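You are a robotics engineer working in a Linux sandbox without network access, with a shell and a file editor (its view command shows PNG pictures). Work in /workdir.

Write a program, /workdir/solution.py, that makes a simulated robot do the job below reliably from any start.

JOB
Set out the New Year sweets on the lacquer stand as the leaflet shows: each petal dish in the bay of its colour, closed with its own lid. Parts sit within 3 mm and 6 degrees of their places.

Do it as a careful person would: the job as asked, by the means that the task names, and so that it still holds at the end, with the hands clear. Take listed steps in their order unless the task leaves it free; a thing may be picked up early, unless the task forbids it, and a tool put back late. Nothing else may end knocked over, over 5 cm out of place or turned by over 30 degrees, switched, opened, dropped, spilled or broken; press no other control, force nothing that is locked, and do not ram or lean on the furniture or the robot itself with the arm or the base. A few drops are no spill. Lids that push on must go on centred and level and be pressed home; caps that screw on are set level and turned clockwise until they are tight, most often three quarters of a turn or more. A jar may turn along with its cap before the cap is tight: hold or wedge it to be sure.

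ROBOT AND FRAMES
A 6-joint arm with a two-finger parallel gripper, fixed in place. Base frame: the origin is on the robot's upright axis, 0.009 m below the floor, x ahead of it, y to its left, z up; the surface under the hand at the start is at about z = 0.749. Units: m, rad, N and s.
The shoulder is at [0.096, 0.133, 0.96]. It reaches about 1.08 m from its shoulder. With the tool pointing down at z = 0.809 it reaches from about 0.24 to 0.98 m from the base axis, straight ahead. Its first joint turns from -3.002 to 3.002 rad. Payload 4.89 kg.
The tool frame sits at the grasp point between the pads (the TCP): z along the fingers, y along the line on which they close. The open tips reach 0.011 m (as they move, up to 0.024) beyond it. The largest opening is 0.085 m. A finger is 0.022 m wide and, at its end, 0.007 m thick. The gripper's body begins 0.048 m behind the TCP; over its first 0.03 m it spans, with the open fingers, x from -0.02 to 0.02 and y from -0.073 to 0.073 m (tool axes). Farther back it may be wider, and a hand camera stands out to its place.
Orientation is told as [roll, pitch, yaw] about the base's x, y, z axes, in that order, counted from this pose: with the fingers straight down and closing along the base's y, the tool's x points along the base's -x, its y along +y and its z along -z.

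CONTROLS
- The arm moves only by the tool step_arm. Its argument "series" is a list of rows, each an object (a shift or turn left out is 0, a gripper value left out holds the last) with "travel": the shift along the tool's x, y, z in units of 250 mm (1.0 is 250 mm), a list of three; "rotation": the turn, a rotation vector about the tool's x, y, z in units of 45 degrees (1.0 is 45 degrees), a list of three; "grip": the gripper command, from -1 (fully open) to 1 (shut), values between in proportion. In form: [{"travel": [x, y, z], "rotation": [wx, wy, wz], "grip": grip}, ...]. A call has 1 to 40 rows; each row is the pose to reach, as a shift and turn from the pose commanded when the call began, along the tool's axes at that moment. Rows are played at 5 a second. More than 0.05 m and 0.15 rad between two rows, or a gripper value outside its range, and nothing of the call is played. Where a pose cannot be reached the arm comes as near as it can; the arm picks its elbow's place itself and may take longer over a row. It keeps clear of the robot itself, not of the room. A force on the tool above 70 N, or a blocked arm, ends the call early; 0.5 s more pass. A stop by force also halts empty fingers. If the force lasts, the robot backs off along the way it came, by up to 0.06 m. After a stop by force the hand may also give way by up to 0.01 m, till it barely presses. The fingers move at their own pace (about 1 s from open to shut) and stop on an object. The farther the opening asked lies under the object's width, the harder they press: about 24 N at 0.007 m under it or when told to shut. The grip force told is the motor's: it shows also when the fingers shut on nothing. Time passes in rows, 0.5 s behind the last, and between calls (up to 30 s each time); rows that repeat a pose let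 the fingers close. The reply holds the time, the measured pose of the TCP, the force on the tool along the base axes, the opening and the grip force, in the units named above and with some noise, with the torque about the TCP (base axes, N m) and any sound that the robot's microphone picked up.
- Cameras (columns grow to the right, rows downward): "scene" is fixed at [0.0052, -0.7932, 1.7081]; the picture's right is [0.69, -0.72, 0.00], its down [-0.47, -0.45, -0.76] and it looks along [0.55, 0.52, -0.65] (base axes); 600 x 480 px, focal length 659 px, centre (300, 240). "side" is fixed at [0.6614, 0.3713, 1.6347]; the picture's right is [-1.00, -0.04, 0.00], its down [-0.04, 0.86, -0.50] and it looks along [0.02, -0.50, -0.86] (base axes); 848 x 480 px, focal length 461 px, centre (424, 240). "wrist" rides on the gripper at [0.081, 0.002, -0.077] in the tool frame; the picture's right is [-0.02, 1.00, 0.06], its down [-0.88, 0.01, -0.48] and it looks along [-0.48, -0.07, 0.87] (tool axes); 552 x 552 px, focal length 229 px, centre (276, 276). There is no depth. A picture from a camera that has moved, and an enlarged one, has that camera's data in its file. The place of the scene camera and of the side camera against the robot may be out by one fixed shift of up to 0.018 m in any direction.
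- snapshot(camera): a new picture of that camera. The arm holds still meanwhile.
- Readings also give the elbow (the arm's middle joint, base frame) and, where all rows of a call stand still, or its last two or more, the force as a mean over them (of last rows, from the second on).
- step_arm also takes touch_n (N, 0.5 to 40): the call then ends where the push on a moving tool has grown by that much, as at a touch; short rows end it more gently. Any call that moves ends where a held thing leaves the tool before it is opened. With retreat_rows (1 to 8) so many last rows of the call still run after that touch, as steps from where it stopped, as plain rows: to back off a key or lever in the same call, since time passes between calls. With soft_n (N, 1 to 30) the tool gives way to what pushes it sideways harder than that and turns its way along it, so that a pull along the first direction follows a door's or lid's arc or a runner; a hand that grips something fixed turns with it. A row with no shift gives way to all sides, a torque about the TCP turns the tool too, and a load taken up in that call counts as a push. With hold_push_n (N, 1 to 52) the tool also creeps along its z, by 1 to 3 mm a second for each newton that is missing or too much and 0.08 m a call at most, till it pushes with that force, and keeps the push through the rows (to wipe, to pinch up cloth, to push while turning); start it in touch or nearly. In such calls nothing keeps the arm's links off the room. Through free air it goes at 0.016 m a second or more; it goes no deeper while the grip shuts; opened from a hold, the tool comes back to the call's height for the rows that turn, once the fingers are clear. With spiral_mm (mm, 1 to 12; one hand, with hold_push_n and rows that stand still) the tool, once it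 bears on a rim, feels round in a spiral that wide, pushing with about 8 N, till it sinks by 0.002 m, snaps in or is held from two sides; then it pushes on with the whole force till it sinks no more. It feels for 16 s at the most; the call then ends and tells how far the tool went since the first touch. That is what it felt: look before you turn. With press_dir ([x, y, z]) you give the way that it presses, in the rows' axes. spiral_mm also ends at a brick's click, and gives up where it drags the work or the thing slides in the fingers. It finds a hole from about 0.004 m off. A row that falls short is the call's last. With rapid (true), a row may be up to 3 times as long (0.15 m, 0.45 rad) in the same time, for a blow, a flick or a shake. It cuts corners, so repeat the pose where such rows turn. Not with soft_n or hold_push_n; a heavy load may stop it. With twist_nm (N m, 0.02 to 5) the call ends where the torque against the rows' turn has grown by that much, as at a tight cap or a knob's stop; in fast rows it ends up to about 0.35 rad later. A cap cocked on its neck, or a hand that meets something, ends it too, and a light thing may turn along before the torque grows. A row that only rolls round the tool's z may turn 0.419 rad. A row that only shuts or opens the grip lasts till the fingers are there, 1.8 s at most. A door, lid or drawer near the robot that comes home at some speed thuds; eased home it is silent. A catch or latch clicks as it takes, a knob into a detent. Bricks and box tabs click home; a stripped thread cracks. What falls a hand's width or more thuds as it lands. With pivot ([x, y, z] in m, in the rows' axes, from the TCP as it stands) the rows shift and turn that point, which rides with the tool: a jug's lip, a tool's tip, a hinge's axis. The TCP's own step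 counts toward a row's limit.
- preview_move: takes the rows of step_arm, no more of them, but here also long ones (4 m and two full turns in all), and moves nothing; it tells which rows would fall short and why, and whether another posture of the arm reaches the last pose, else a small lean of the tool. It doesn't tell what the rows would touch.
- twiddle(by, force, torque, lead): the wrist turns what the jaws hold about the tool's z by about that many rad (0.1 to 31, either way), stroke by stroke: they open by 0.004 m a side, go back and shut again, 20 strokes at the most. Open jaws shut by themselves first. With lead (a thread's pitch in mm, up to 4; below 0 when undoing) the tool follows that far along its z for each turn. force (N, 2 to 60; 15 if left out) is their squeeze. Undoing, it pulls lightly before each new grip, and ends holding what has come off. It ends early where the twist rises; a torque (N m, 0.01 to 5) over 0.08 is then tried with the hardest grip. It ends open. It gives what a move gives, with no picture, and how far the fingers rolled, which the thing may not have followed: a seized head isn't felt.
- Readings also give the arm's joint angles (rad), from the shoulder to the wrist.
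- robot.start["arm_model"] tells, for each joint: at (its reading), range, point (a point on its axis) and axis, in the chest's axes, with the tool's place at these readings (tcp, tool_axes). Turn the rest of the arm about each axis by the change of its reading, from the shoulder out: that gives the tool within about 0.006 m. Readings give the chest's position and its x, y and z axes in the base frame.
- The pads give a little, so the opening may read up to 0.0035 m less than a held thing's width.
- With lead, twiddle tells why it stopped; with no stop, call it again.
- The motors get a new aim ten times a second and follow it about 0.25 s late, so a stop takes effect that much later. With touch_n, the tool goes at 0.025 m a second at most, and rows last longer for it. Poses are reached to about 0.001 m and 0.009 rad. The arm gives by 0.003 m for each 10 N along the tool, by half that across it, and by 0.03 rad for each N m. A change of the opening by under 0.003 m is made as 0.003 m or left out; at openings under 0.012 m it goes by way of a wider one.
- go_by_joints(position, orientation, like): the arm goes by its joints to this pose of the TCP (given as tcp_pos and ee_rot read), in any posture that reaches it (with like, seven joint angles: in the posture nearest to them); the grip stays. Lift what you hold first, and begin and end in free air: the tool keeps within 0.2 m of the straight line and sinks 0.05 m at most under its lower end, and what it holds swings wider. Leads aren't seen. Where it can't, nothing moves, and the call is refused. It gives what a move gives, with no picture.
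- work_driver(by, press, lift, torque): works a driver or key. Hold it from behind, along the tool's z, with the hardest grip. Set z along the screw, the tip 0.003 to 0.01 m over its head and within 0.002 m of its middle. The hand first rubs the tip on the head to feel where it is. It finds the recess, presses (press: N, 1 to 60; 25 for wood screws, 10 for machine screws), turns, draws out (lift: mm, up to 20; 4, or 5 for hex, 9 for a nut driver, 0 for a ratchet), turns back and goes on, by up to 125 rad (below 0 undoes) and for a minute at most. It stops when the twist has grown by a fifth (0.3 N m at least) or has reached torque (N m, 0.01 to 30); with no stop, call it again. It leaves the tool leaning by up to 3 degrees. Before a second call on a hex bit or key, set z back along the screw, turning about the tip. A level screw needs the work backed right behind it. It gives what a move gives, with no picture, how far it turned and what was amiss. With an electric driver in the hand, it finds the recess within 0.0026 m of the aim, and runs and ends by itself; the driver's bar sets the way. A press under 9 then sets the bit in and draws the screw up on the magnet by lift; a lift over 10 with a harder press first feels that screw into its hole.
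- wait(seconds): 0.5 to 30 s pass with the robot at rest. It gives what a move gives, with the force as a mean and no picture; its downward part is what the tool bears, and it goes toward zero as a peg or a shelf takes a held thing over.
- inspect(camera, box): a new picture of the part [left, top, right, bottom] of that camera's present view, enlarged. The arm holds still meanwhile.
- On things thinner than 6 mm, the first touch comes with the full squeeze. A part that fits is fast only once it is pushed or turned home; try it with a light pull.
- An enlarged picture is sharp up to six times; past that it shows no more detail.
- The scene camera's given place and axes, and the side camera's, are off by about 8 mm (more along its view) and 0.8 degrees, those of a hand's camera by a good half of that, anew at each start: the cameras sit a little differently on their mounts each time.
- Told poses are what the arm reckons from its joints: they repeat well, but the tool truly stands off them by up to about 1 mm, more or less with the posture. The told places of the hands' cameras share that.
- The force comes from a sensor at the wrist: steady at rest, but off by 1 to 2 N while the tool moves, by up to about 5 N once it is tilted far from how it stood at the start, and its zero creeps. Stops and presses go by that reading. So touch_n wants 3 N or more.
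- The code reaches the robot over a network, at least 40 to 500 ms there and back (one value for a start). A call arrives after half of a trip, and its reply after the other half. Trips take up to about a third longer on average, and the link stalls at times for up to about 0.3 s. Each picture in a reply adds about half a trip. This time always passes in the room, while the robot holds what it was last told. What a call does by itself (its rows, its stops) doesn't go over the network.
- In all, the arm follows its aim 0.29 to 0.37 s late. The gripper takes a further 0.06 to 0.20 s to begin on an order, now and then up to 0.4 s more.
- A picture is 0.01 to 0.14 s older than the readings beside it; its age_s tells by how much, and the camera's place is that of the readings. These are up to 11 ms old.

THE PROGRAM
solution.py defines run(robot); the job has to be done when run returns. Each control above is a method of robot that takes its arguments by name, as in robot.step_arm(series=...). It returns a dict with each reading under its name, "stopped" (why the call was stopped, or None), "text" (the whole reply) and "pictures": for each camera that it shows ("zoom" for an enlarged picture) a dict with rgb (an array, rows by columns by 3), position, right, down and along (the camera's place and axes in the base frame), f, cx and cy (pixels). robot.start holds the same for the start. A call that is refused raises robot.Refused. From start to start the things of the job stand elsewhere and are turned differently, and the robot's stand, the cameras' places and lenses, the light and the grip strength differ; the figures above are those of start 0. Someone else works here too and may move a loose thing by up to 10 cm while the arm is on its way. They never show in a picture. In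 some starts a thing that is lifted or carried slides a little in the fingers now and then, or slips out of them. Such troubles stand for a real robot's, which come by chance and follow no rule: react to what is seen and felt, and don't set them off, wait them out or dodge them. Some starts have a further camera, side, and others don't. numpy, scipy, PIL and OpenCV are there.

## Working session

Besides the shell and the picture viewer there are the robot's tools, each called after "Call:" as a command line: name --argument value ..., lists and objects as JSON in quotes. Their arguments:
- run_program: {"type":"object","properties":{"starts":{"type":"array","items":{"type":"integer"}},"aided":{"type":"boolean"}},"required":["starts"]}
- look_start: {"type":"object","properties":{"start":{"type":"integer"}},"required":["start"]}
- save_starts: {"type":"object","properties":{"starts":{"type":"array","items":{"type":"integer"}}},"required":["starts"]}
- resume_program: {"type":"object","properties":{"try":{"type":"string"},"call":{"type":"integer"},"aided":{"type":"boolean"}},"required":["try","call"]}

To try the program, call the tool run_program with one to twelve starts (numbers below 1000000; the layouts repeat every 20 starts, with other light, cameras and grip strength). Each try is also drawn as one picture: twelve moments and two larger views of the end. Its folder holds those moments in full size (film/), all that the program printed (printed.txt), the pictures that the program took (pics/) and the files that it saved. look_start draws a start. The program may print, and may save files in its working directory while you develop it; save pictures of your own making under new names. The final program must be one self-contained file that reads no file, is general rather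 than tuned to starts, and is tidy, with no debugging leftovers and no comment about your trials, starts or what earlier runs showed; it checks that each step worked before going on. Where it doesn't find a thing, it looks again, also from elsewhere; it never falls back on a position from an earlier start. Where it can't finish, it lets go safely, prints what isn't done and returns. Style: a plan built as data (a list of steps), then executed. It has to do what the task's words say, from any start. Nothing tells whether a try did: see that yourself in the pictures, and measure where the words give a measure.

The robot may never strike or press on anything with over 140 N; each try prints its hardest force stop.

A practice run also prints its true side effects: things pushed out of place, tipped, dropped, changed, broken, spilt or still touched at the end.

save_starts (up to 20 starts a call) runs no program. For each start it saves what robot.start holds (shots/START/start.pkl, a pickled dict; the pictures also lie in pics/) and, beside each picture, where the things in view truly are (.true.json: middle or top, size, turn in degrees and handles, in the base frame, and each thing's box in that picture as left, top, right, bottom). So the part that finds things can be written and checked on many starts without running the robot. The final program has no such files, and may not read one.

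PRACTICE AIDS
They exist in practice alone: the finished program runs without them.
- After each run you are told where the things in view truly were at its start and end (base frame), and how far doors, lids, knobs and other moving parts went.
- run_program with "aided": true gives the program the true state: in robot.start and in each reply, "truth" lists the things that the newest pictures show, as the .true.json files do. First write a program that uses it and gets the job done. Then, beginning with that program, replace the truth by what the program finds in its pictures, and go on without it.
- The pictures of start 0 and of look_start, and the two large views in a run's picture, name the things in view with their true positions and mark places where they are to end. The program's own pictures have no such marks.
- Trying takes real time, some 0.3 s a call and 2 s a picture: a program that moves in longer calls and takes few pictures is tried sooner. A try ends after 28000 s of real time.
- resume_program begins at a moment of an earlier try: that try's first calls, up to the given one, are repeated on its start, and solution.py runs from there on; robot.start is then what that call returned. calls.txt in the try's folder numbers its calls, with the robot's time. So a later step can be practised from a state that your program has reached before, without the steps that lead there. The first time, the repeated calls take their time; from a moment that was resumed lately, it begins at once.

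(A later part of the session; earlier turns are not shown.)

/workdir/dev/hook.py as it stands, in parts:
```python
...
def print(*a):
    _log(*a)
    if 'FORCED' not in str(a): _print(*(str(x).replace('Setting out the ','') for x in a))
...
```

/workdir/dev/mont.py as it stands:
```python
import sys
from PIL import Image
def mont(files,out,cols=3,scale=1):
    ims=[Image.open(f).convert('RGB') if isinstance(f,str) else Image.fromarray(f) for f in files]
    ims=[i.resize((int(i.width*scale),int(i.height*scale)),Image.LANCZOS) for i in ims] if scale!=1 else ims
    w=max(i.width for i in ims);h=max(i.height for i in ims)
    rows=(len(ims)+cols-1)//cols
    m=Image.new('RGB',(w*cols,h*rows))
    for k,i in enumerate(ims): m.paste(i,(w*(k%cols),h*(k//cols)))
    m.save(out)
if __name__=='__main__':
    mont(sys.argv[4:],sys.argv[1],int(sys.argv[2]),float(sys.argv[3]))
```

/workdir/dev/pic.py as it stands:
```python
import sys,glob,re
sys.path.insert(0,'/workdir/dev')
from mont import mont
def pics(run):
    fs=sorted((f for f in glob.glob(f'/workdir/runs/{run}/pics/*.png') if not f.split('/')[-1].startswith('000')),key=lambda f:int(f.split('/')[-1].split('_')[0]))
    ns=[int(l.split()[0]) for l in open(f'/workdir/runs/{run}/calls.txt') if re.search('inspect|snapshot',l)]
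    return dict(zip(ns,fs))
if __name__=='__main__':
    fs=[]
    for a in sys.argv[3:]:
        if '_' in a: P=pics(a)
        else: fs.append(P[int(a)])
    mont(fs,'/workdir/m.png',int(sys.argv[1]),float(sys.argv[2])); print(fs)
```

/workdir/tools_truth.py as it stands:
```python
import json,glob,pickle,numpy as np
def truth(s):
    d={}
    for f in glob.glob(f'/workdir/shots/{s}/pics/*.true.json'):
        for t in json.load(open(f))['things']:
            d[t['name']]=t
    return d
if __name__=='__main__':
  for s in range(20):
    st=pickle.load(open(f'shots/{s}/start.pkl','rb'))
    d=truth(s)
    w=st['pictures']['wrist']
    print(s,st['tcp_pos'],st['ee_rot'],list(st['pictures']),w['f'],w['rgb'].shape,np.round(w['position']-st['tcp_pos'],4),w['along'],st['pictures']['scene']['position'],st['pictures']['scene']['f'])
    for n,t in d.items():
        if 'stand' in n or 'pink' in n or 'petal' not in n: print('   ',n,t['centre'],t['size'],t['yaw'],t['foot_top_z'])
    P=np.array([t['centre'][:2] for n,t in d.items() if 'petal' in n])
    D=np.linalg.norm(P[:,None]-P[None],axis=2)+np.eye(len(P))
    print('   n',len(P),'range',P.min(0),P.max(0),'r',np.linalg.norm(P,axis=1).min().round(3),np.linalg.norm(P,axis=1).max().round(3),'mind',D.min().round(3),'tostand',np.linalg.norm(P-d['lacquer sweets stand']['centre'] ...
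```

Call:
run_program --starts '[51000,52001,53002,54003,55004,56005,57006,58007,59008,60009]'

```text
start 51000: the program ran to its end; ended at 410 s after 309 calls; force stops 0; side effects: none; picture: runs/020_start51000/film.png
truly, at the start (base frame, m): lacquer sweets stand middle [0.655, -0.121, 0.762], turned -99.0 degrees; pink petal dish middle [0.415, -0.196, 0.768], turned -49.0 degrees; pink petal lid middle [0.79, -0.375, 0.765], turned -178.0 degrees; yellow petal dish middle [0.643, -0.353, 0.768], turned 42.0 degrees; yellow petal lid middle [0.579, 0.211, 0.765], turned 62.0 degrees; green petal dish middle [0.832, -0.275, 0.768], turned -57.0 degrees; green petal lid middle [0.877, -0.105, 0.765], turned -92.0 degrees; blue petal dish middle [0.809, 0.178, 0.768], turned 143.0 degrees; blue petal lid middle [0.9, 0.088, 0.765], turned -139.0 degrees; white petal dish middle [0.673, 0.098, 0.768], turned 4.0 degrees; white petal lid middle [0.69, -0.481, 0.765], turned 153.0 degrees
truly, at the end (base frame, m): lacquer sweets stand middle [0.655, -0.121, 0.762], turned -99.0 degrees; pink petal dish middle [0.735, -0.134, 0.784], turned -9.0 degrees; pink petal lid middle [0.736, -0.134, 0.813], turned -9.0 degrees; yellow petal dish middle [0.692, -0.049, 0.784], turned 62.0 degrees; yellow petal lid middle [0.693, -0.048, 0.813], turned 62.0 degrees; green petal dish middle [0.599, -0.063, 0.784], turned 135.0 degrees; green petal lid middle [0.598, -0.063, 0.813], turned 135.0 degrees; blue petal dish middle [0.583, -0.157, 0.784], turned -153.0 degrees; blue petal lid middle [0.583, -0.157, 0.813], turned -153.0 degrees; white petal dish middle [0.668, -0.201, 0.784], turned -81.0 degrees; white petal lid middle [0.668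, -0.201, 0.813], turned -82.0 degrees
Setting out the pink dish: it slipped out of the fingers.
All five dishes are set out and closed.

start 52001: the program ran to its end; ended at 580 s after 338 calls; force stops 0; side effects: none; picture: runs/020_start52001/film.png
truly, at the start (base frame, m): lacquer sweets stand middle [0.589, 0.361, 0.753], turned -38.0 degrees; pink petal dish middle [0.4, 0.477, 0.758], turned 22.0 degrees; pink petal lid middle [0.838, 0.231, 0.756], turned 112.0 degrees; yellow petal dish middle [0.687, 0.105, 0.758], turned -173.0 degrees; yellow petal lid middle [0.235, 0.532, 0.756], turned -127.0 degrees; green petal dish middle [0.628, 0.002, 0.758], turned 76.0 degrees; green petal lid middle [0.677, 0.538, 0.756], turned 142.0 degrees; blue petal dish middle [0.358, 0.58, 0.758], turned -78.0 degrees; blue petal lid middle [0.788, 0.06, 0.756], turned -129.0 degrees; white petal dish middle [0.565, 0.666, 0.758], turned 82.0 degrees; white petal lid middle [0.836, 0.352, 0.756], turned 113.0 degrees
truly, at the end (base frame, m): lacquer sweets stand middle [0.589, 0.361, 0.753], turned -38.0 degrees; pink petal dish middle [0.641, 0.425, 0.776], turned 52.0 degrees; pink petal lid middle [0.641, 0.425, 0.804], turned 52.0 degrees; yellow petal dish middle [0.544, 0.429, 0.776], turned 123.0 degrees; yellow petal lid middle [0.544, 0.429, 0.804], turned 123.0 degrees; green petal dish middle [0.51, 0.339, 0.776], turned -164.0 degrees; green petal lid middle [0.51, 0.338, 0.804], turned -164.0 degrees; blue petal dish middle [0.586, 0.278, 0.776], turned -93.0 degrees; blue petal lid middle [0.587, 0.278, 0.804], turned -93.0 degrees; white petal dish middle [0.667, 0.332, 0.776], turned -21.0 degrees; white petal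 lid middle [0.667, 0.332, 0.804], turned -21.0 degrees
Setting out the pink dish: it is not where it was.
Setting out the yellow lid: it slipped out of the fingers.
All five dishes are set out and closed.

start 53002: the program ran to its end; ended at 399 s after 290 calls; force stops 0; side effects: none; picture: runs/020_start53002/film.png
truly, at the start (base frame, m): lacquer sweets stand middle [0.632, -0.084, 0.75], turned 92.0 degrees; pink petal dish middle [0.633, 0.146, 0.755], turned -26.0 degrees; pink petal lid middle [0.539, -0.315, 0.752], turned -2.0 degrees; yellow petal dish middle [0.674, -0.361, 0.755], turned 81.0 degrees; yellow petal lid middle [0.571, 0.252, 0.752], turned -89.0 degrees; green petal dish middle [0.883, 0.246, 0.755], turned 151.0 degrees; green petal lid middle [0.933, 0.112, 0.752], turned 124.0 degrees; blue petal dish middle [0.822, -0.463, 0.755], turned -34.0 degrees; blue petal lid middle [0.893, -0.068, 0.752], turned 3.0 degrees; white petal dish middle [0.806, 0.095, 0.755], turned 174.0 degrees; white petal lid middle [0.844, -0.361, 0.752], turned -23.0 degrees
truly, at the end (base frame, m): lacquer sweets stand middle [0.632, -0.084, 0.75], turned 92.0 degrees; pink petal dish middle [0.552, -0.086, 0.772], turned -178.0 degrees; pink petal lid middle [0.551, -0.087, 0.8], turned -178.0 degrees; yellow petal dish middle [0.61, -0.161, 0.772], turned -106.0 degrees; yellow petal lid middle [0.61, -0.162, 0.8], turned -106.0 degrees; green petal dish middle [0.699, -0.129, 0.772], turned -34.0 degrees; green petal lid middle [0.699, -0.13, 0.8], turned -34.0 degrees; blue petal dish middle [0.696, -0.034, 0.772], turned 38.0 degrees; blue petal lid middle [0.697, -0.035, 0.8], turned 38.0 degrees; white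 petal dish middle [0.605, -0.008, 0.772], turned 110.0 degrees; white petal lid middle [0.606, -0.008, 0.8], turned 110.0 degrees
All five dishes are set out and closed.

start 54003: the program ran to its end; ended at 649 s after 417 calls; force stops 0; side effects: none; picture: runs/020_start54003/film.png
truly, at the start (base frame, m): lacquer sweets stand middle [0.609, 0.272, 0.748], turned -55.0 degrees; pink petal dish middle [0.484, 0.471, 0.753], turned 34.0 degrees; pink petal lid middle [0.693, 0.001, 0.75], turned 109.0 degrees; yellow petal dish middle [0.934, 0.173, 0.753], turned 163.0 degrees; yellow petal lid middle [0.852, -0.019, 0.75], turned -149.0 degrees; green petal dish middle [0.78, 0.109, 0.753], turned -113.0 degrees; green petal lid middle [0.367, 0.668, 0.75], turned 161.0 degrees; blue petal dish middle [0.746, -0.088, 0.753], turned -68.0 degrees; blue petal lid middle [0.538, 0.694, 0.75], turned 119.0 degrees; white petal dish middle [0.539, 0.576, 0.753], turned 6.0 degrees; white petal lid middle [0.713, 0.466, 0.75], turned -23.0 degrees
truly, at the end (base frame, m): lacquer sweets stand middle [0.609, 0.272, 0.748], turned -55.0 degrees; pink petal dish middle [0.669, 0.314, 0.768], turned 35.0 degrees; pink petal lid middle [0.669, 0.315, 0.793], turned 34.0 degrees; yellow petal dish middle [0.587, 0.342, 0.768], turned 107.0 degrees; yellow petal lid middle [0.588, 0.342, 0.793], turned 106.0 degrees; green petal dish middle [0.537, 0.274, 0.768], turned 179.0 degrees; green petal lid middle [0.537, 0.273, 0.793], turned 179.0 degrees; blue petal dish middle [0.585, 0.204, 0.768], turned -109.0 degrees; blue petal lid middle [0.585, 0.204, 0.793], turned -109.0 degrees; white petal dish middle [0.667, 0.229, 0.768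], turned -37.0 degrees; white petal lid middle [0.667, 0.229, 0.793], turned -37.0 degrees
Setting out the white lid: it slipped out of the fingers.
All five dishes are set out and closed.

start 55004: the program ran to its end; ended at 422 s after 298 calls; force stops 0; side effects: none; picture: runs/020_start55004/film.png
truly, at the start (base frame, m): lacquer sweets stand middle [0.504, 0.423, 0.755], turned -33.0 degrees; pink petal dish middle [0.591, 0.659, 0.76], turned -52.0 degrees; pink petal lid middle [0.52, 0.751, 0.758], turned -45.0 degrees; yellow petal dish middle [0.721, 0.51, 0.76], turned -64.0 degrees; yellow petal lid middle [0.269, 0.526, 0.758], turned -164.0 degrees; green petal dish middle [0.739, 0.285, 0.76], turned -57.0 degrees; green petal lid middle [0.704, 0.046, 0.758], turned -53.0 degrees; blue petal dish middle [0.336, 0.744, 0.76], turned -94.0 degrees; blue petal lid middle [0.854, 0.267, 0.758], turned 177.0 degrees; white petal dish middle [0.559, 0.13, 0.76], turned -14.0 degrees; white petal lid middle [0.468, 0.611, 0.758], turned -145.0 degrees
truly, at the end (base frame, m): lacquer sweets stand middle [0.504, 0.423, 0.755], turned -33.0 degrees; pink petal dish middle [0.547, 0.491, 0.777], turned 57.0 degrees; pink petal lid middle [0.547, 0.491, 0.805], turned 57.0 degrees; yellow petal dish middle [0.453, 0.485, 0.777], turned 129.0 degrees; yellow petal lid middle [0.453, 0.485, 0.805], turned 129.0 degrees; green petal dish middle [0.429, 0.394, 0.777], turned -159.0 degrees; green petal lid middle [0.43, 0.393, 0.805], turned -159.0 degrees; blue petal dish middle [0.509, 0.343, 0.777], turned -86.0 degrees; blue petal lid middle [0.509, 0.343, 0.805], turned -86.0 degrees; white petal dish middle [0.582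, 0.404, 0.777], turned -15.0 degrees; white petal lid middle [0.582, 0.404, 0.805], turned -15.0 degrees
All five dishes are set out and closed.

start 56005: the program ran to its end; ended at 448 s after 293 calls; force stops 0; side effects: none; picture: runs/020_start56005/film.png
truly, at the start (base frame, m): lacquer sweets stand middle [0.41, 0.394, 0.753], turned 65.0 degrees; pink petal dish middle [0.671, 0.089, 0.758], turned -77.0 degrees; pink petal lid middle [0.543, 0.235, 0.755], turned 72.0 degrees; yellow petal dish middle [0.507, 0.658, 0.758], turned 105.0 degrees; yellow petal lid middle [0.423, 0.748, 0.755], turned 145.0 degrees; green petal dish middle [0.279, 0.723, 0.758], turned -112.0 degrees; green petal lid middle [0.814, 0.278, 0.755], turned 179.0 degrees; blue petal dish middle [0.2, 0.708, 0.758], turned -141.0 degrees; blue petal lid middle [0.228, 0.574, 0.755], turned -88.0 degrees; white petal dish middle [0.672, 0.338, 0.758], turned -118.0 degrees; white petal lid middle [0.608, 0.591, 0.755], turned 94.0 degrees
truly, at the end (base frame, m): lacquer sweets stand middle [0.41, 0.394, 0.753], turned 65.0 degrees; pink petal dish middle [0.343, 0.425, 0.773], turned 155.0 degrees; pink petal lid middle [0.343, 0.425, 0.799], turned 155.0 degrees; yellow petal dish middle [0.36, 0.34, 0.773], turned -133.0 degrees; yellow petal lid middle [0.36, 0.34, 0.799], turned -133.0 degrees; green petal dish middle [0.446, 0.33, 0.773], turned -61.0 degrees; green petal lid middle [0.446, 0.33, 0.799], turned -61.0 degrees; blue petal dish middle [0.482, 0.408, 0.773], turned 11.0 degrees; blue petal lid middle [0.482, 0.408, 0.799], turned 11.0 degrees; white petal dish middle [0.419, 0.468, 0.773], turned 83.0 degrees; white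 petal lid middle [0.419, 0.468, 0.799], turned 83.0 degrees
All five dishes are set out and closed.

start 57006: the program ran to its end; ended at 433 s after 327 calls; force stops 0; side effects: none; picture: runs/020_start57006/film.png
truly, at the start (base frame, m): lacquer sweets stand middle [0.488, 0.374, 0.743], turned -50.0 degrees; pink petal dish middle [0.739, 0.205, 0.747], turned -3.0 degrees; pink petal lid middle [0.278, 0.575, 0.745], turned -60.0 degrees; yellow petal dish middle [0.639, 0.096, 0.747], turned -22.0 degrees; yellow petal lid middle [0.847, 0.377, 0.745], turned 49.0 degrees; green petal dish middle [0.385, 0.603, 0.747], turned -122.0 degrees; green petal lid middle [0.235, 0.662, 0.745], turned 161.0 degrees; blue petal dish middle [0.591, -0.008, 0.747], turned 155.0 degrees; blue petal lid middle [0.599, 0.597, 0.745], turned -32.0 degrees; white petal dish middle [0.599, 0.176, 0.747], turned -103.0 degrees; white petal lid middle [0.471, 0.67, 0.745], turned 147.0 degrees
truly, at the end (base frame, m): lacquer sweets stand middle [0.488, 0.374, 0.743], turned -50.0 degrees; pink petal dish middle [0.543, 0.421, 0.762], turned 40.0 degrees; pink petal lid middle [0.543, 0.421, 0.787], turned 40.0 degrees; yellow petal dish middle [0.461, 0.44, 0.762], turned 112.0 degrees; yellow petal lid middle [0.462, 0.44, 0.787], turned 112.0 degrees; green petal dish middle [0.417, 0.369, 0.762], turned -176.0 degrees; green petal lid middle [0.417, 0.368, 0.787], turned -176.0 degrees; blue petal dish middle [0.471, 0.305, 0.762], turned -104.0 degrees; blue petal lid middle [0.471, 0.305, 0.787], turned -104.0 degrees; white petal dish middle [0.549, 0.336, 0.762], turned -32.0 degrees; white petal lid middle [0.548, 0.336,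 0.787], turned -32.0 degrees
Setting out the blue lid: it slipped out of the fingers.
All five dishes are set out and closed.

start 58007: the program ran to its end; ended at 528 s after 319 calls; force stops 0; side effects: none; picture: runs/020_start58007/film.png
truly, at the start (base frame, m): lacquer sweets stand middle [0.487, 0.326, 0.76], turned -78.0 degrees; pink petal dish middle [0.391, 0.515, 0.766], turned 31.0 degrees; pink petal lid middle [0.271, 0.503, 0.763], turned -88.0 degrees; yellow petal dish middle [0.522, 0.654, 0.766], turned 79.0 degrees; yellow petal lid middle [0.762, 0.051, 0.763], turned 155.0 degrees; green petal dish middle [0.498, 0.036, 0.766], turned 165.0 degrees; green petal lid middle [0.656, -0.055, 0.763], turned 172.0 degrees; blue petal dish middle [0.448, 0.608, 0.766], turned -155.0 degrees; blue petal lid middle [0.72, 0.216, 0.763], turned 115.0 degrees; white petal dish middle [0.438, 0.748, 0.766], turned 46.0 degrees; white petal lid middle [0.692, 0.371, 0.763], turned 114.0 degrees
truly, at the end (base frame, m): lacquer sweets stand middle [0.487, 0.326, 0.76], turned -78.0 degrees; pink petal dish middle [0.563, 0.342, 0.782], turned 11.0 degrees; pink petal lid middle [0.563, 0.342, 0.809], turned 11.0 degrees; yellow petal dish middle [0.495, 0.402, 0.782], turned 84.0 degrees; yellow petal lid middle [0.495, 0.402, 0.809], turned 84.0 degrees; green petal dish middle [0.416, 0.357, 0.782], turned 156.0 degrees; green petal lid middle [0.416, 0.357, 0.809], turned 155.0 degrees; blue petal dish middle [0.435, 0.268, 0.782], turned -132.0 degrees; blue petal lid middle [0.435, 0.268, 0.809], turned -132.0 degrees; white petal dish middle [0.525, 0.259, 0.782], turned -60.0 degrees; white petal lid middle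 [0.524, 0.259, 0.809], turned -60.0 degrees
All five dishes are set out and closed.

start 59008: the program ran to its end; ended at 404 s after 291 calls; force stops 0; side effects: none; picture: runs/020_start59008/film.png
truly, at the start (base frame, m): lacquer sweets stand middle [0.502, 0.439, 0.748], turned -46.0 degrees; pink petal dish middle [0.509, 0.844, 0.753], turned 98.0 degrees; pink petal lid middle [0.749, 0.53, 0.75], turned 138.0 degrees; yellow petal dish middle [0.379, 0.677, 0.753], turned -47.0 degrees; yellow petal lid middle [0.463, 0.184, 0.75], turned 48.0 degrees; green petal dish middle [0.302, 0.575, 0.753], turned -6.0 degrees; green petal lid middle [0.702, 0.292, 0.75], turned -119.0 degrees; blue petal dish middle [0.788, 0.265, 0.753], turned 64.0 degrees; blue petal lid middle [0.66, 0.611, 0.75], turned -15.0 degrees; white petal dish middle [0.166, 0.683, 0.753], turned -7.0 degrees; white petal lid middle [0.945, 0.276, 0.75], turned -47.0 degrees
truly, at the end (base frame, m): lacquer sweets stand middle [0.502, 0.439, 0.748], turned -46.0 degrees; pink petal dish middle [0.555, 0.492, 0.769], turned 44.0 degrees; pink petal lid middle [0.555, 0.491, 0.795], turned 44.0 degrees; yellow petal dish middle [0.469, 0.506, 0.769], turned 116.0 degrees; yellow petal lid middle [0.47, 0.506, 0.795], turned 116.0 degrees; green petal dish middle [0.429, 0.428, 0.769], turned -172.0 degrees; green petal lid middle [0.429, 0.428, 0.795], turned -171.0 degrees; blue petal dish middle [0.49, 0.366, 0.769], turned -100.0 degrees; blue petal lid middle [0.49, 0.367, 0.795], turned -100.0 degrees; white petal dish middle [0.568, 0.405, 0.769], turned -28.0 degrees; white petal lid middle [0.568, 0.406, 0.795], turned -28.0 degrees
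All five dishes are set out and closed.

start 60009: the program ran to its end; ended at 669 s after 447 calls; force stops 0; side effects: none; picture: runs/020_start60009/film.png
truly, at the start (base frame, m): lacquer sweets stand middle [0.584, 0.087, 0.753], turned 35.0 degrees; pink petal dish middle [0.531, -0.128, 0.758], turned -38.0 degrees; pink petal lid middle [0.864, -0.125, 0.755], turned -1.0 degrees; yellow petal dish middle [0.714, 0.454, 0.758], turned 165.0 degrees; yellow petal lid middle [0.676, -0.156, 0.755], turned 149.0 degrees; green petal dish middle [0.423, -0.211, 0.758], turned 172.0 degrees; green petal lid middle [0.459, 0.31, 0.755], turned 7.0 degrees; blue petal dish middle [0.548, 0.352, 0.758], turned -1.0 degrees; blue petal lid middle [0.793, 0.283, 0.755], turned 106.0 degrees; white petal dish middle [0.747, -0.224, 0.758], turned -22.0 degrees; white petal lid middle [0.532, 0.53, 0.755], turned -42.0 degrees
truly, at the end (base frame, m): lacquer sweets stand middle [0.584, 0.087, 0.753], turned 35.0 degrees; pink petal dish middle [0.541, 0.147, 0.773], turned 126.0 degrees; pink petal lid middle [0.541, 0.147, 0.799], turned 125.0 degrees; yellow petal dish middle [0.514, 0.066, 0.773], turned -163.0 degrees; yellow petal lid middle [0.514, 0.065, 0.799], turned -163.0 degrees; green petal dish middle [0.583, 0.014, 0.773], turned -91.0 degrees; green petal lid middle [0.583, 0.014, 0.799], turned -91.0 degrees; blue petal dish middle [0.653, 0.064, 0.773], turned -19.0 degrees; blue petal lid middle [0.654, 0.064, 0.799], turned -20.0 degrees; white petal dish middle [0.628, 0.146, 0.773], turned 53.0 degrees; white petal lid middle [0.628, 0.146, 0.799], turned 53.0 degrees
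Setting out the blue dish: it slipped out of the fingers.
Setting out the blue dish: it slipped out of the fingers.
Setting out the blue lid: it slipped out of the fingers.
All five dishes are set out and closed.
```

```bash
cd /workdir && for r in 020_start60009 020_start54003; do echo $r; grep " wait" runs/$r/calls.txt | awk '$1>25' | tr '\n' ';'; echo; done; awk '$1>=75 && $1<=200 {printf "%s:%s ", $1, substr($4,1,4)}' runs/020_start60009/calls.txt
```

```text
020_start60009
28 67.5 s wait;31 72.9 s wait;34 78.4 s wait;37 82.2 s wait;40 87.7 s wait;43 93.2 s wait;107 193.0 s wait;134 224.2 s wait;323 517.4 s wait;
020_start54003
28 67.8 s wait;31 72.9 s wait;34 78.1 s wait;37 81.6 s wait;40 86.8 s wait;43 91.9 s wait;51 116.4 s wait;54 121.6 s wait;57 126.7 s wait;60 130.3 s wait;63 135.4 s wait;66 140.6 s wait;74 167.8 s wait;77 172.9 s wait;80 178.1 s wait;83 181.6 s wait;86 186.8 s wait;89 191.9 s wait;248 392.6 s wait;
75:insp 76:insp 77:step 78:insp 79:insp 80:step 81:insp 82:step 83:step 84:insp 85:step 86:insp 87:step 88:step 89:insp 90:insp 91:step 92:insp 93:insp 94:step 95:step 96:step 97:insp 98:insp 99:step 100:insp 101:step 102:step 103:insp 104:step 105:insp 106:step 107:wait 108:step 109:step 110:step 111:snap 112:step 113:snap 114:insp 115:insp 116:insp 117:insp 118:insp 119:insp 120:step 121:insp 122:insp 123:insp 124:insp 125:step 126:insp 127:step 128:step 129:insp 130:step 131:insp 132:step 133:step 134:wait 135:step 136:step 137:step 138:snap 139:step 140:snap 141:insp 142:insp 143:insp 144:step 145:insp 146:insp 147:insp 148:step 149:insp 150:step 151:insp 152:step 153:insp 154:step 155:insp 156:step 157:insp 158:step 159:insp 160:step 161:insp 162:step 163:step 164:step 165:step 166:step 167:step 168:step 169:step 170:step 171:step 172:step 173:step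 174:step 175:step 176:snap 177:step 178:snap 179:insp 180:insp 181:step 182:insp 183:insp 184:step 185:insp 186:insp 187:step 188:insp 189:insp 190:insp 191:step 192:insp 193:step 194:insp 195:step 196:step 197:insp 198:step 199:insp 200:step 
```

Call:
run_program --starts '[61010,62011,63012,64013,65014,66015,67016,68017,69018,70019]'

```text
start 61010: the program ran to its end; ended at 475 s after 302 calls; force stops 0; side effects: none; picture: runs/021_start61010/film.png
truly, at the start (base frame, m): lacquer sweets stand middle [0.478, 0.449, 0.761], turned -23.0 degrees; pink petal dish middle [0.791, 0.403, 0.766], turned 25.0 degrees; pink petal lid middle [0.622, 0.636, 0.763], turned -69.0 degrees; yellow petal dish middle [0.671, 0.316, 0.766], turned 60.0 degrees; yellow petal lid middle [0.734, 0.263, 0.763], turned -17.0 degrees; green petal dish middle [0.231, 0.835, 0.766], turned 74.0 degrees; green petal lid middle [0.682, 0.152, 0.763], turned 13.0 degrees; blue petal dish middle [0.114, 0.599, 0.766], turned -65.0 degrees; blue petal lid middle [0.509, 0.726, 0.763], turned -24.0 degrees; white petal dish middle [0.203, 0.509, 0.766], turned -177.0 degrees; white petal lid middle [0.279, 0.618, 0.763], turned -177.0 degrees
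truly, at the end (base frame, m): lacquer sweets stand middle [0.478, 0.449, 0.761], turned -23.0 degrees; pink petal dish middle [0.508, 0.517, 0.781], turned 67.0 degrees; pink petal lid middle [0.508, 0.517, 0.807], turned 67.0 degrees; yellow petal dish middle [0.422, 0.498, 0.781], turned 139.0 degrees; yellow petal lid middle [0.423, 0.498, 0.807], turned 139.0 degrees; green petal dish middle [0.415, 0.412, 0.781], turned -149.0 degrees; green petal lid middle [0.415, 0.412, 0.807], turned -149.0 degrees; blue petal dish middle [0.495, 0.377, 0.781], turned -77.0 degrees; blue petal lid middle [0.494, 0.377, 0.807], turned -77.0 degrees; white petal dish middle [0.551, 0.443, 0.781], turned -5.0 degrees; white petal lid middle [0.552, 0.443, 0.807], turned -5.0 degrees
All five dishes are set out and closed.

start 62011: the program ran to its end; ended at 491 s after 324 calls; force stops 0; side effects: none; picture: runs/021_start62011/film.png
truly, at the start (base frame, m): lacquer sweets stand middle [0.576, -0.231, 0.762], turned 141.0 degrees; pink petal dish middle [0.686, -0.49, 0.766], turned 143.0 degrees; pink petal lid middle [0.841, -0.331, 0.764], turned 73.0 degrees; yellow petal dish middle [0.91, -0.165, 0.766], turned 64.0 degrees; yellow petal lid middle [0.311, -0.465, 0.764], turned 138.0 degrees; green petal dish middle [0.507, -0.609, 0.766], turned -148.0 degrees; green petal lid middle [0.442, -0.424, 0.764], turned 69.0 degrees; blue petal dish middle [0.757, -0.089, 0.766], turned 158.0 degrees; blue petal lid middle [0.838, -0.034, 0.764], turned 146.0 degrees; white petal dish middle [0.607, -0.569, 0.766], turned -145.0 degrees; white petal lid middle [0.591, 0.077, 0.764], turned 43.0 degrees
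truly, at the end (base frame, m): lacquer sweets stand middle [0.576, -0.231, 0.762], turned 141.0 degrees; pink petal dish middle [0.529, -0.289, 0.782], turned -129.0 degrees; pink petal lid middle [0.529, -0.289, 0.808], turned -129.0 degrees; yellow petal dish middle [0.617, -0.293, 0.782], turned -57.0 degrees; yellow petal lid middle [0.617, -0.293, 0.808], turned -57.0 degrees; green petal dish middle [0.648, -0.212, 0.782], turned 16.0 degrees; green petal lid middle [0.648, -0.212, 0.808], turned 16.0 degrees; blue petal dish middle [0.58, -0.156, 0.782], turned 87.0 degrees; blue petal lid middle [0.58, -0.156, 0.808], turned 87.0 degrees; white petal dish middle [0.506, -0.204, 0.782], turned 159.0 degrees; white petal lid middle [0.506, -0.204, 0.808], turned 159.0 degrees
Setting out the yellow dish: it is not where it was.
All five dishes are set out and closed.

start 63012: the program ran to its end; ended at 437 s after 297 calls; force stops 0; side effects: none; picture: runs/021_start63012/film.png
truly, at the start (base frame, m): lacquer sweets stand middle [0.46, 0.547, 0.743], turned -50.0 degrees; pink petal dish middle [0.196, 0.562, 0.748], turned -161.0 degrees; pink petal lid middle [0.823, 0.422, 0.745], turned 32.0 degrees; yellow petal dish middle [0.299, 0.727, 0.748], turned -119.0 degrees; yellow petal lid middle [0.711, 0.487, 0.745], turned -84.0 degrees; green petal dish middle [0.108, 0.846, 0.748], turned 167.0 degrees; green petal lid middle [0.642, 0.651, 0.745], turned -5.0 degrees; blue petal dish middle [0.463, 0.203, 0.748], turned -31.0 degrees; blue petal lid middle [0.719, 0.365, 0.745], turned 65.0 degrees; white petal dish middle [0.061, 0.54, 0.748], turned -64.0 degrees; white petal lid middle [0.495, 0.75, 0.745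], turned 96.0 degrees
truly, at the end (base frame, m): lacquer sweets stand middle [0.46, 0.547, 0.743], turned -50.0 degrees; pink petal dish middle [0.516, 0.595, 0.763], turned 40.0 degrees; pink petal lid middle [0.516, 0.595, 0.789], turned 40.0 degrees; yellow petal dish middle [0.432, 0.615, 0.763], turned 112.0 degrees; yellow petal lid middle [0.433, 0.614, 0.789], turned 112.0 degrees; green petal dish middle [0.388, 0.541, 0.763], turned -176.0 degrees; green petal lid middle [0.388, 0.541, 0.789], turned -176.0 degrees; blue petal dish middle [0.443, 0.476, 0.763], turned -104.0 degrees; blue petal lid middle [0.443, 0.477, 0.789], turned -104.0 degrees; white petal dish middle [0.522, 0.51, 0.763], turned -32.0 degrees; white petal lid middle [0.522, 0.51, 0.789], turned -32.0 degrees
All five dishes are set out and closed.

start 64013: the program ran to its end; ended at 411 s after 284 calls; force stops 0; side effects: none; picture: runs/021_start64013/film.png
truly, at the start (base frame, m): lacquer sweets stand middle [0.394, 0.498, 0.761], turned -43.0 degrees; pink petal dish middle [0.698, 0.244, 0.767], turned 23.0 degrees; pink petal lid middle [0.12, 0.728, 0.764], turned 160.0 degrees; yellow petal dish middle [0.73, 0.462, 0.767], turned -128.0 degrees; yellow petal lid middle [0.157, 0.599, 0.764], turned -41.0 degrees; green petal dish middle [0.414, 0.73, 0.767], turned 90.0 degrees; green petal lid middle [0.645, 0.386, 0.764], turned -14.0 degrees; blue petal dish middle [0.304, 0.76, 0.767], turned -18.0 degrees; blue petal lid middle [0.619, 0.129, 0.764], turned 147.0 degrees; white petal dish middle [0.541, 0.283, 0.767], turned -124.0 degrees; white petal lid middle [0.037, 0.558, 0.764], turned 79.0 degrees
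truly, at the end (base frame, m): lacquer sweets stand middle [0.394, 0.498, 0.761], turned -43.0 degrees; pink petal dish middle [0.45, 0.558, 0.784], turned 47.0 degrees; pink petal lid middle [0.45, 0.559, 0.812], turned 47.0 degrees; yellow petal dish middle [0.354, 0.569, 0.784], turned 119.0 degrees; yellow petal lid middle [0.354, 0.57, 0.812], turned 119.0 degrees; green petal dish middle [0.314, 0.482, 0.784], turned -169.0 degrees; green petal lid middle [0.314, 0.482, 0.812], turned -169.0 degrees; blue petal dish middle [0.384, 0.416, 0.784], turned -96.0 degrees; blue petal lid middle [0.384, 0.417, 0.812], turned -96.0 degrees; white petal dish middle [0.468, 0.464, 0.784], turned -25.0 degrees; white petal lid middle [0.468, 0.464, 0.812], turned -25.0 degrees
All five dishes are set out and closed.

start 65014: the program ran to its end; ended at 393 s after 289 calls; force stops 0; side effects: none; picture: runs/021_start65014/film.png
truly, at the start (base frame, m): lacquer sweets stand middle [0.625, -0.09, 0.744], turned -87.0 degrees; pink petal dish middle [0.384, 0.102, 0.749], turned 142.0 degrees; pink petal lid middle [0.754, 0.131, 0.746], turned -115.0 degrees; yellow petal dish middle [0.584, 0.342, 0.749], turned 137.0 degrees; yellow petal lid middle [0.736, -0.439, 0.746], turned -162.0 degrees; green petal dish middle [0.523, 0.187, 0.749], turned -17.0 degrees; green petal lid middle [0.549, -0.344, 0.746], turned 81.0 degrees; blue petal dish middle [0.692, 0.183, 0.749], turned 10.0 degrees; blue petal lid middle [0.821, -0.179, 0.746], turned -161.0 degrees; white petal dish middle [0.742, -0.277, 0.749], turned -155.0 degrees; white petal lid middle [0.639, -0.332, 0.746], turned -171.0 degrees
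truly, at the end (base frame, m): lacquer sweets stand middle [0.625, -0.09, 0.744], turned -87.0 degrees; pink petal dish middle [0.697, -0.086, 0.764], turned 3.0 degrees; pink petal lid middle [0.698, -0.086, 0.789], turned 3.0 degrees; yellow petal dish middle [0.643, -0.021, 0.764], turned 76.0 degrees; yellow petal lid middle [0.643, -0.021, 0.789], turned 76.0 degrees; green petal dish middle [0.565, -0.051, 0.764], turned 147.0 degrees; green petal lid middle [0.565, -0.051, 0.789], turned 147.0 degrees; blue petal dish middle [0.569, -0.135, 0.764], turned -141.0 degrees; blue petal lid middle [0.569, -0.135, 0.789], turned -141.0 degrees; white petal dish middle [0.651, -0.157, 0.764], turned -69.0 degrees; white petal lid middle [0.651, -0.157, 0.789], turned -69.0 degrees
All five dishes are set out and closed.

start 66015: the program ran to its end; ended at 472 s after 313 calls; force stops 0; side effects: none; picture: runs/021_start66015/film.png
truly, at the start (base frame, m): lacquer sweets stand middle [0.424, 0.494, 0.759], turned -35.0 degrees; pink petal dish middle [0.245, 0.656, 0.763], turned -143.0 degrees; pink petal lid middle [0.672, 0.476, 0.761], turned 145.0 degrees; yellow petal dish middle [0.528, 0.718, 0.763], turned -76.0 degrees; yellow petal lid middle [0.297, 0.774, 0.761], turned 7.0 degrees; green petal dish middle [0.079, 0.446, 0.763], turned -150.0 degrees; green petal lid middle [0.171, 0.737, 0.761], turned -144.0 degrees; blue petal dish middle [0.836, 0.333, 0.763], turned -162.0 degrees; blue petal lid middle [0.674, 0.221, 0.761], turned 133.0 degrees; white petal dish middle [0.772, 0.507, 0.763], turned -173.0 degrees; white petal lid middle [0.602, 0.594, 0.761], turned 151.0 degrees
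truly, at the end (base frame, m): lacquer sweets stand middle [0.424, 0.494, 0.759], turned -35.0 degrees; pink petal dish middle [0.465, 0.553, 0.778], turned 54.0 degrees; pink petal lid middle [0.465, 0.553, 0.803], turned 54.0 degrees; yellow petal dish middle [0.381, 0.552, 0.778], turned 126.0 degrees; yellow petal lid middle [0.381, 0.552, 0.803], turned 126.0 degrees; green petal dish middle [0.356, 0.471, 0.778], turned -162.0 degrees; green petal lid middle [0.356, 0.471, 0.803], turned -162.0 degrees; blue petal dish middle [0.425, 0.423, 0.778], turned -89.0 degrees; blue petal lid middle [0.425, 0.423, 0.803], turned -90.0 degrees; white petal dish middle [0.492, 0.473, 0.778], turned -17.0 degrees; white petal lid middle [0.492, 0.473, 0.803], turned -17.0 degrees
All five dishes are set out and closed.

start 67016: the program ran to its end; ended at 437 s after 311 calls; force stops 0; side effects: none; picture: runs/021_start67016/film.png
truly, at the start (base frame, m): lacquer sweets stand middle [0.429, 0.414, 0.755], turned -56.0 degrees; pink petal dish middle [0.278, 0.608, 0.76], turned 34.0 degrees; pink petal lid middle [0.367, 0.737, 0.757], turned -91.0 degrees; yellow petal dish middle [0.16, 0.477, 0.76], turned -29.0 degrees; yellow petal lid middle [0.653, 0.251, 0.757], turned 36.0 degrees; green petal dish middle [0.17, 0.729, 0.76], turned 94.0 degrees; green petal lid middle [0.558, 0.614, 0.757], turned -66.0 degrees; blue petal dish middle [0.663, 0.509, 0.76], turned 177.0 degrees; blue petal lid middle [0.805, 0.159, 0.757], turned -100.0 degrees; white petal dish middle [0.511, 0.115, 0.76], turned 143.0 degrees; white petal lid middle [0.767, 0.316, 0.757], turned 80.0 degrees
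truly, at the end (base frame, m): lacquer sweets stand middle [0.429, 0.414, 0.755], turned -56.0 degrees; pink petal dish middle [0.498, 0.459, 0.777], turned 34.0 degrees; pink petal lid middle [0.498, 0.459, 0.806], turned 34.0 degrees; yellow petal dish middle [0.407, 0.493, 0.777], turned 106.0 degrees; yellow petal lid middle [0.407, 0.494, 0.806], turned 107.0 degrees; green petal dish middle [0.347, 0.417, 0.777], turned 178.0 degrees; green petal lid middle [0.347, 0.417, 0.806], turned 178.0 degrees; blue petal dish middle [0.401, 0.336, 0.777], turned -110.0 degrees; blue petal lid middle [0.401, 0.336, 0.806], turned -110.0 degrees; white petal dish middle [0.495, 0.363, 0.777], turned -38.0 degrees; white petal lid middle [0.495, 0.363, 0.806], turned -39.0 degrees
Setting out the yellow dish: it is not where it was.
All five dishes are set out and closed.

start 68017: the program ran to its end; ended at 370 s after 294 calls; force stops 0; side effects: none; picture: runs/021_start68017/film.png
truly, at the start (base frame, m): lacquer sweets stand middle [0.573, 0.078, 0.758], turned -35.0 degrees; pink petal dish middle [0.746, 0.44, 0.763], turned 29.0 degrees; pink petal lid middle [0.458, 0.32, 0.76], turned -38.0 degrees; yellow petal dish middle [0.74, 0.321, 0.763], turned 148.0 degrees; yellow petal lid middle [0.508, -0.19, 0.76], turned 166.0 degrees; green petal dish middle [0.892, -0.136, 0.763], turned 168.0 degrees; green petal lid middle [0.39, 0.48, 0.76], turned 75.0 degrees; blue petal dish middle [0.744, -0.277, 0.763], turned -138.0 degrees; blue petal lid middle [0.716, -0.181, 0.76], turned 161.0 degrees; white petal dish middle [0.793, 0.078, 0.763], turned -143.0 degrees; white petal lid middle [0.59, 0.33, 0.76], turned 5.0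 degrees
truly, at the end (base frame, m): lacquer sweets stand middle [0.573, 0.078, 0.758], turned -35.0 degrees; pink petal dish middle [0.614, 0.136, 0.778], turned 55.0 degrees; pink petal lid middle [0.615, 0.135, 0.802], turned 55.0 degrees; yellow petal dish middle [0.531, 0.134, 0.778], turned 127.0 degrees; yellow petal lid middle [0.531, 0.135, 0.802], turned 127.0 degrees; green petal dish middle [0.507, 0.055, 0.778], turned -161.0 degrees; green petal lid middle [0.507, 0.056, 0.802], turned -161.0 degrees; blue petal dish middle [0.575, 0.007, 0.778], turned -89.0 degrees; blue petal lid middle [0.575, 0.008, 0.802], turned -89.0 degrees; white petal dish middle [0.641, 0.058, 0.778], turned -17.0 degrees; white petal lid middle [0.641, 0.058, 0.802], turned -17.0 degrees
All five dishes are set out and closed.

start 69018: the program ran to its end; ended at 372 s after 301 calls; force stops 0; side effects: none; picture: runs/021_start69018/film.png
truly, at the start (base frame, m): lacquer sweets stand middle [0.474, 0.372, 0.747], turned -70.0 degrees; pink petal dish middle [0.529, -0.062, 0.751], turned 148.0 degrees; pink petal lid middle [0.246, 0.681, 0.749], turned 46.0 degrees; yellow petal dish middle [0.682, 0.415, 0.751], turned 122.0 degrees; yellow petal lid middle [0.793, 0.266, 0.749], turned 33.0 degrees; green petal dish middle [0.562, 0.081, 0.751], turned -158.0 degrees; green petal lid middle [0.479, 0.746, 0.749], turned 92.0 degrees; blue petal dish middle [0.649, 0.191, 0.751], turned -146.0 degrees; blue petal lid middle [0.523, 0.606, 0.749], turned -68.0 degrees; white petal dish middle [0.226, 0.462, 0.751], turned 122.0 degrees; white petal lid middle [0.346, 0.556, 0.749], turned -137.0 degrees
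truly, at the end (base frame, m): lacquer sweets stand middle [0.474, 0.372, 0.747], turned -70.0 degrees; pink petal dish middle [0.544, 0.397, 0.767], turned 20.0 degrees; pink petal lid middle [0.544, 0.397, 0.792], turned 20.0 degrees; yellow petal dish middle [0.472, 0.445, 0.767], turned 91.0 degrees; yellow petal lid middle [0.472, 0.445, 0.792], turned 91.0 degrees; green petal dish middle [0.404, 0.393, 0.767], turned 163.0 degrees; green petal lid middle [0.404, 0.393, 0.792], turned 164.0 degrees; blue petal dish middle [0.433, 0.312, 0.767], turned -124.0 degrees; blue petal lid middle [0.433, 0.312, 0.792], turned -124.0 degrees; white petal dish middle [0.519, 0.314, 0.767], turned -53.0 degrees; white petal lid middle [0.52, 0.315, 0.792], turned -52.0 degrees
All five dishes are set out and closed.

start 70019: the program ran to its end; ended at 419 s after 305 calls; force stops 0; side effects: none; picture: runs/021_start70019/film.png
truly, at the start (base frame, m): lacquer sweets stand middle [0.621, -0.056, 0.757], turned -136.0 degrees; pink petal dish middle [0.867, 0.016, 0.762], turned -94.0 degrees; pink petal lid middle [0.396, -0.306, 0.759], turned -53.0 degrees; yellow petal dish middle [0.636, -0.325, 0.762], turned 31.0 degrees; yellow petal lid middle [0.728, -0.436, 0.759], turned 108.0 degrees; green petal dish middle [0.691, 0.293, 0.762], turned -13.0 degrees; green petal lid middle [0.471, -0.442, 0.759], turned 134.0 degrees; blue petal dish middle [0.616, 0.204, 0.762], turned -18.0 degrees; blue petal lid middle [0.841, 0.182, 0.759], turned -176.0 degrees; white petal dish middle [0.705, 0.177, 0.762], turned 11.0 degrees; white petal lid middle [0.828, -0.401, 0.759], turned 103.0 degrees; leaflet middle [1.009, -0.071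, 0.876], turned -94.0 degrees
truly, at the end (base frame, m): lacquer sweets stand middle [0.621, -0.056, 0.757], turned -136.0 degrees; pink petal dish middle [0.674, -0.111, 0.778], turned -46.0 degrees; pink petal lid middle [0.674, -0.111, 0.804], turned -46.0 degrees; yellow petal dish middle [0.688, -0.023, 0.778], turned 26.0 degrees; yellow petal lid middle [0.688, -0.024, 0.804], turned 26.0 degrees; green petal dish middle [0.61, 0.018, 0.778], turned 99.0 degrees; green petal lid middle [0.61, 0.017, 0.804], turned 99.0 degrees; blue petal dish middle [0.547, -0.044, 0.778], turned 171.0 degrees; blue petal lid middle [0.547, -0.044, 0.804], turned 171.0 degrees; white petal dish middle [0.586, -0.123, 0.778], turned -118.0 degrees; white petal lid middle [0.587, -0.123, 0.804], turned -118.0 degrees
Setting out the blue lid: it slipped out of the fingers.
All five dishes are set out and closed.
```

```bash
cd /workdir && cp solution.py dev/solution_20ok.py; python3 - <<'E'
import glob,re
for r in sorted(glob.glob('runs/01[89]*')+glob.glob('runs/02*')):
    k=''.join(l.split()[3][0] if l.split()[3]!='snapshot' else 'n' for l in open(r+'/calls.txt') if len(l.split())>3)
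    n=len(re.findall('(?:swi){6}',k)); first=k.index('swi')
    if n!=1 or first>3: print(r,n,first)
E
cat dev/lib.py; python3 dev/pic.py 4 0.7 020_start54003 3 6 9 12 15 18 21
```

```text
runs/018_start211 2 3
runs/020_start54003 4 3
runs/020_start60009 2 3
import glob,pickle,sys,time
sys.path[:0]=['/workdir','/workdir/dev']
for _f in sorted(glob.glob('/workdir/src/*.py')): exec(compile(open(_f).read(),_f,'exec'))
from mont import mont
from tools_truth import truth
np.set_printoptions(suppress=True,linewidth=200)
def tool_of(r):
    T=frame(r['tcp_pos']); T[:3,:3]=Rotation.from_euler('xyz',r['ee_rot']).as_matrix()@np.diag([-1.,1,-1]); return T
import functools
@functools.cache
def mount(s):
    st=pickle.load(open(f'/workdir/shots/{s}/start.pkl','rb')); return inv(tool_of(st))@View(st['pictures']['wrist']).told
def view_of(r,s,cor=np.eye(4),gap=.085):
    v=View(list(r['pictures'].values())[0],cor); v.cover(v.told@inv(mount(s)),hand_blocks(gap)); return v
def draw(v,edges=None,pose=None,k=2):
    im=cv2.resize(v.rgb.astype(np.uint8),None,fx=k,fy=k,interpolation=cv2.INTER_CUBIC)
    cs,_=cv2.findContours(cv2.resize(v.covered,None,fx=k,fy=k),cv2.RETR_LIST,cv2.CHAIN_APPROX_NONE); cv2.drawContours(im,cs,-1,(0,255,255),1)
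    if edges is not None:
        m=match_edges(v,edges,pose,.35*MM); ok={tuple(p) for p,e in zip(m.points,m.misses(pose)) if abs(e)<.3*MM}
        P=transform(pose,edges.points); rays=v.camera[:3,3]-P; px=v.project(P)
        sh=(edges.facing @ pose[:3, :3].T @ rays[:, :, None] > 0).any(axis=(1, 2))&v.shows(px)
        for p,q in zip(edges.points[sh],px[sh]):
            cv2.circle(im,tuple(np.round(((q+.5)*k-.5)*16).astype(int)),24,(0,255,0) if tuple(p) in ok else (255,0,255),-1,cv2.LINE_AA,4)
    return im
S12=(1,2,3,4,5,6,7,8,9,10,15,16)
def drops():
    out=[]
    for f in sorted(glob.glob('/workdir/runs/007_start*/drops.pkl')):
        for i,d in enumerate(pickle.load(open(f,'rb'))):
            d['name']=f.split('/')[-2][9:]+f'.{i}'; d['t']=d['truth'][f"{d['colour']} petal {d['kind']}"]; out.append(d)
    return out
def drop_views(d):
    vs=[View(p,d['cor']) for p in d['pics']]
    for v in vs: v.cover(v.told@inv(d['mount']),hand_blocks(.085))
    return vs
['/workdir/runs/020_start54003/pics/004_zoom.png', '/workdir/runs/020_start54003/pics/008_zoom.png', '/workdir/runs/020_start54003/pics/012_zoom.png', '/workdir/runs/020_start54003/pics/016_zoom.png', '/workdir/runs/020_start54003/pics/019_zoom.png', '/workdir/runs/020_start54003/pics/023_zoom.png', '/workdir/runs/020_start54003/pics/027_zoom.png']
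```

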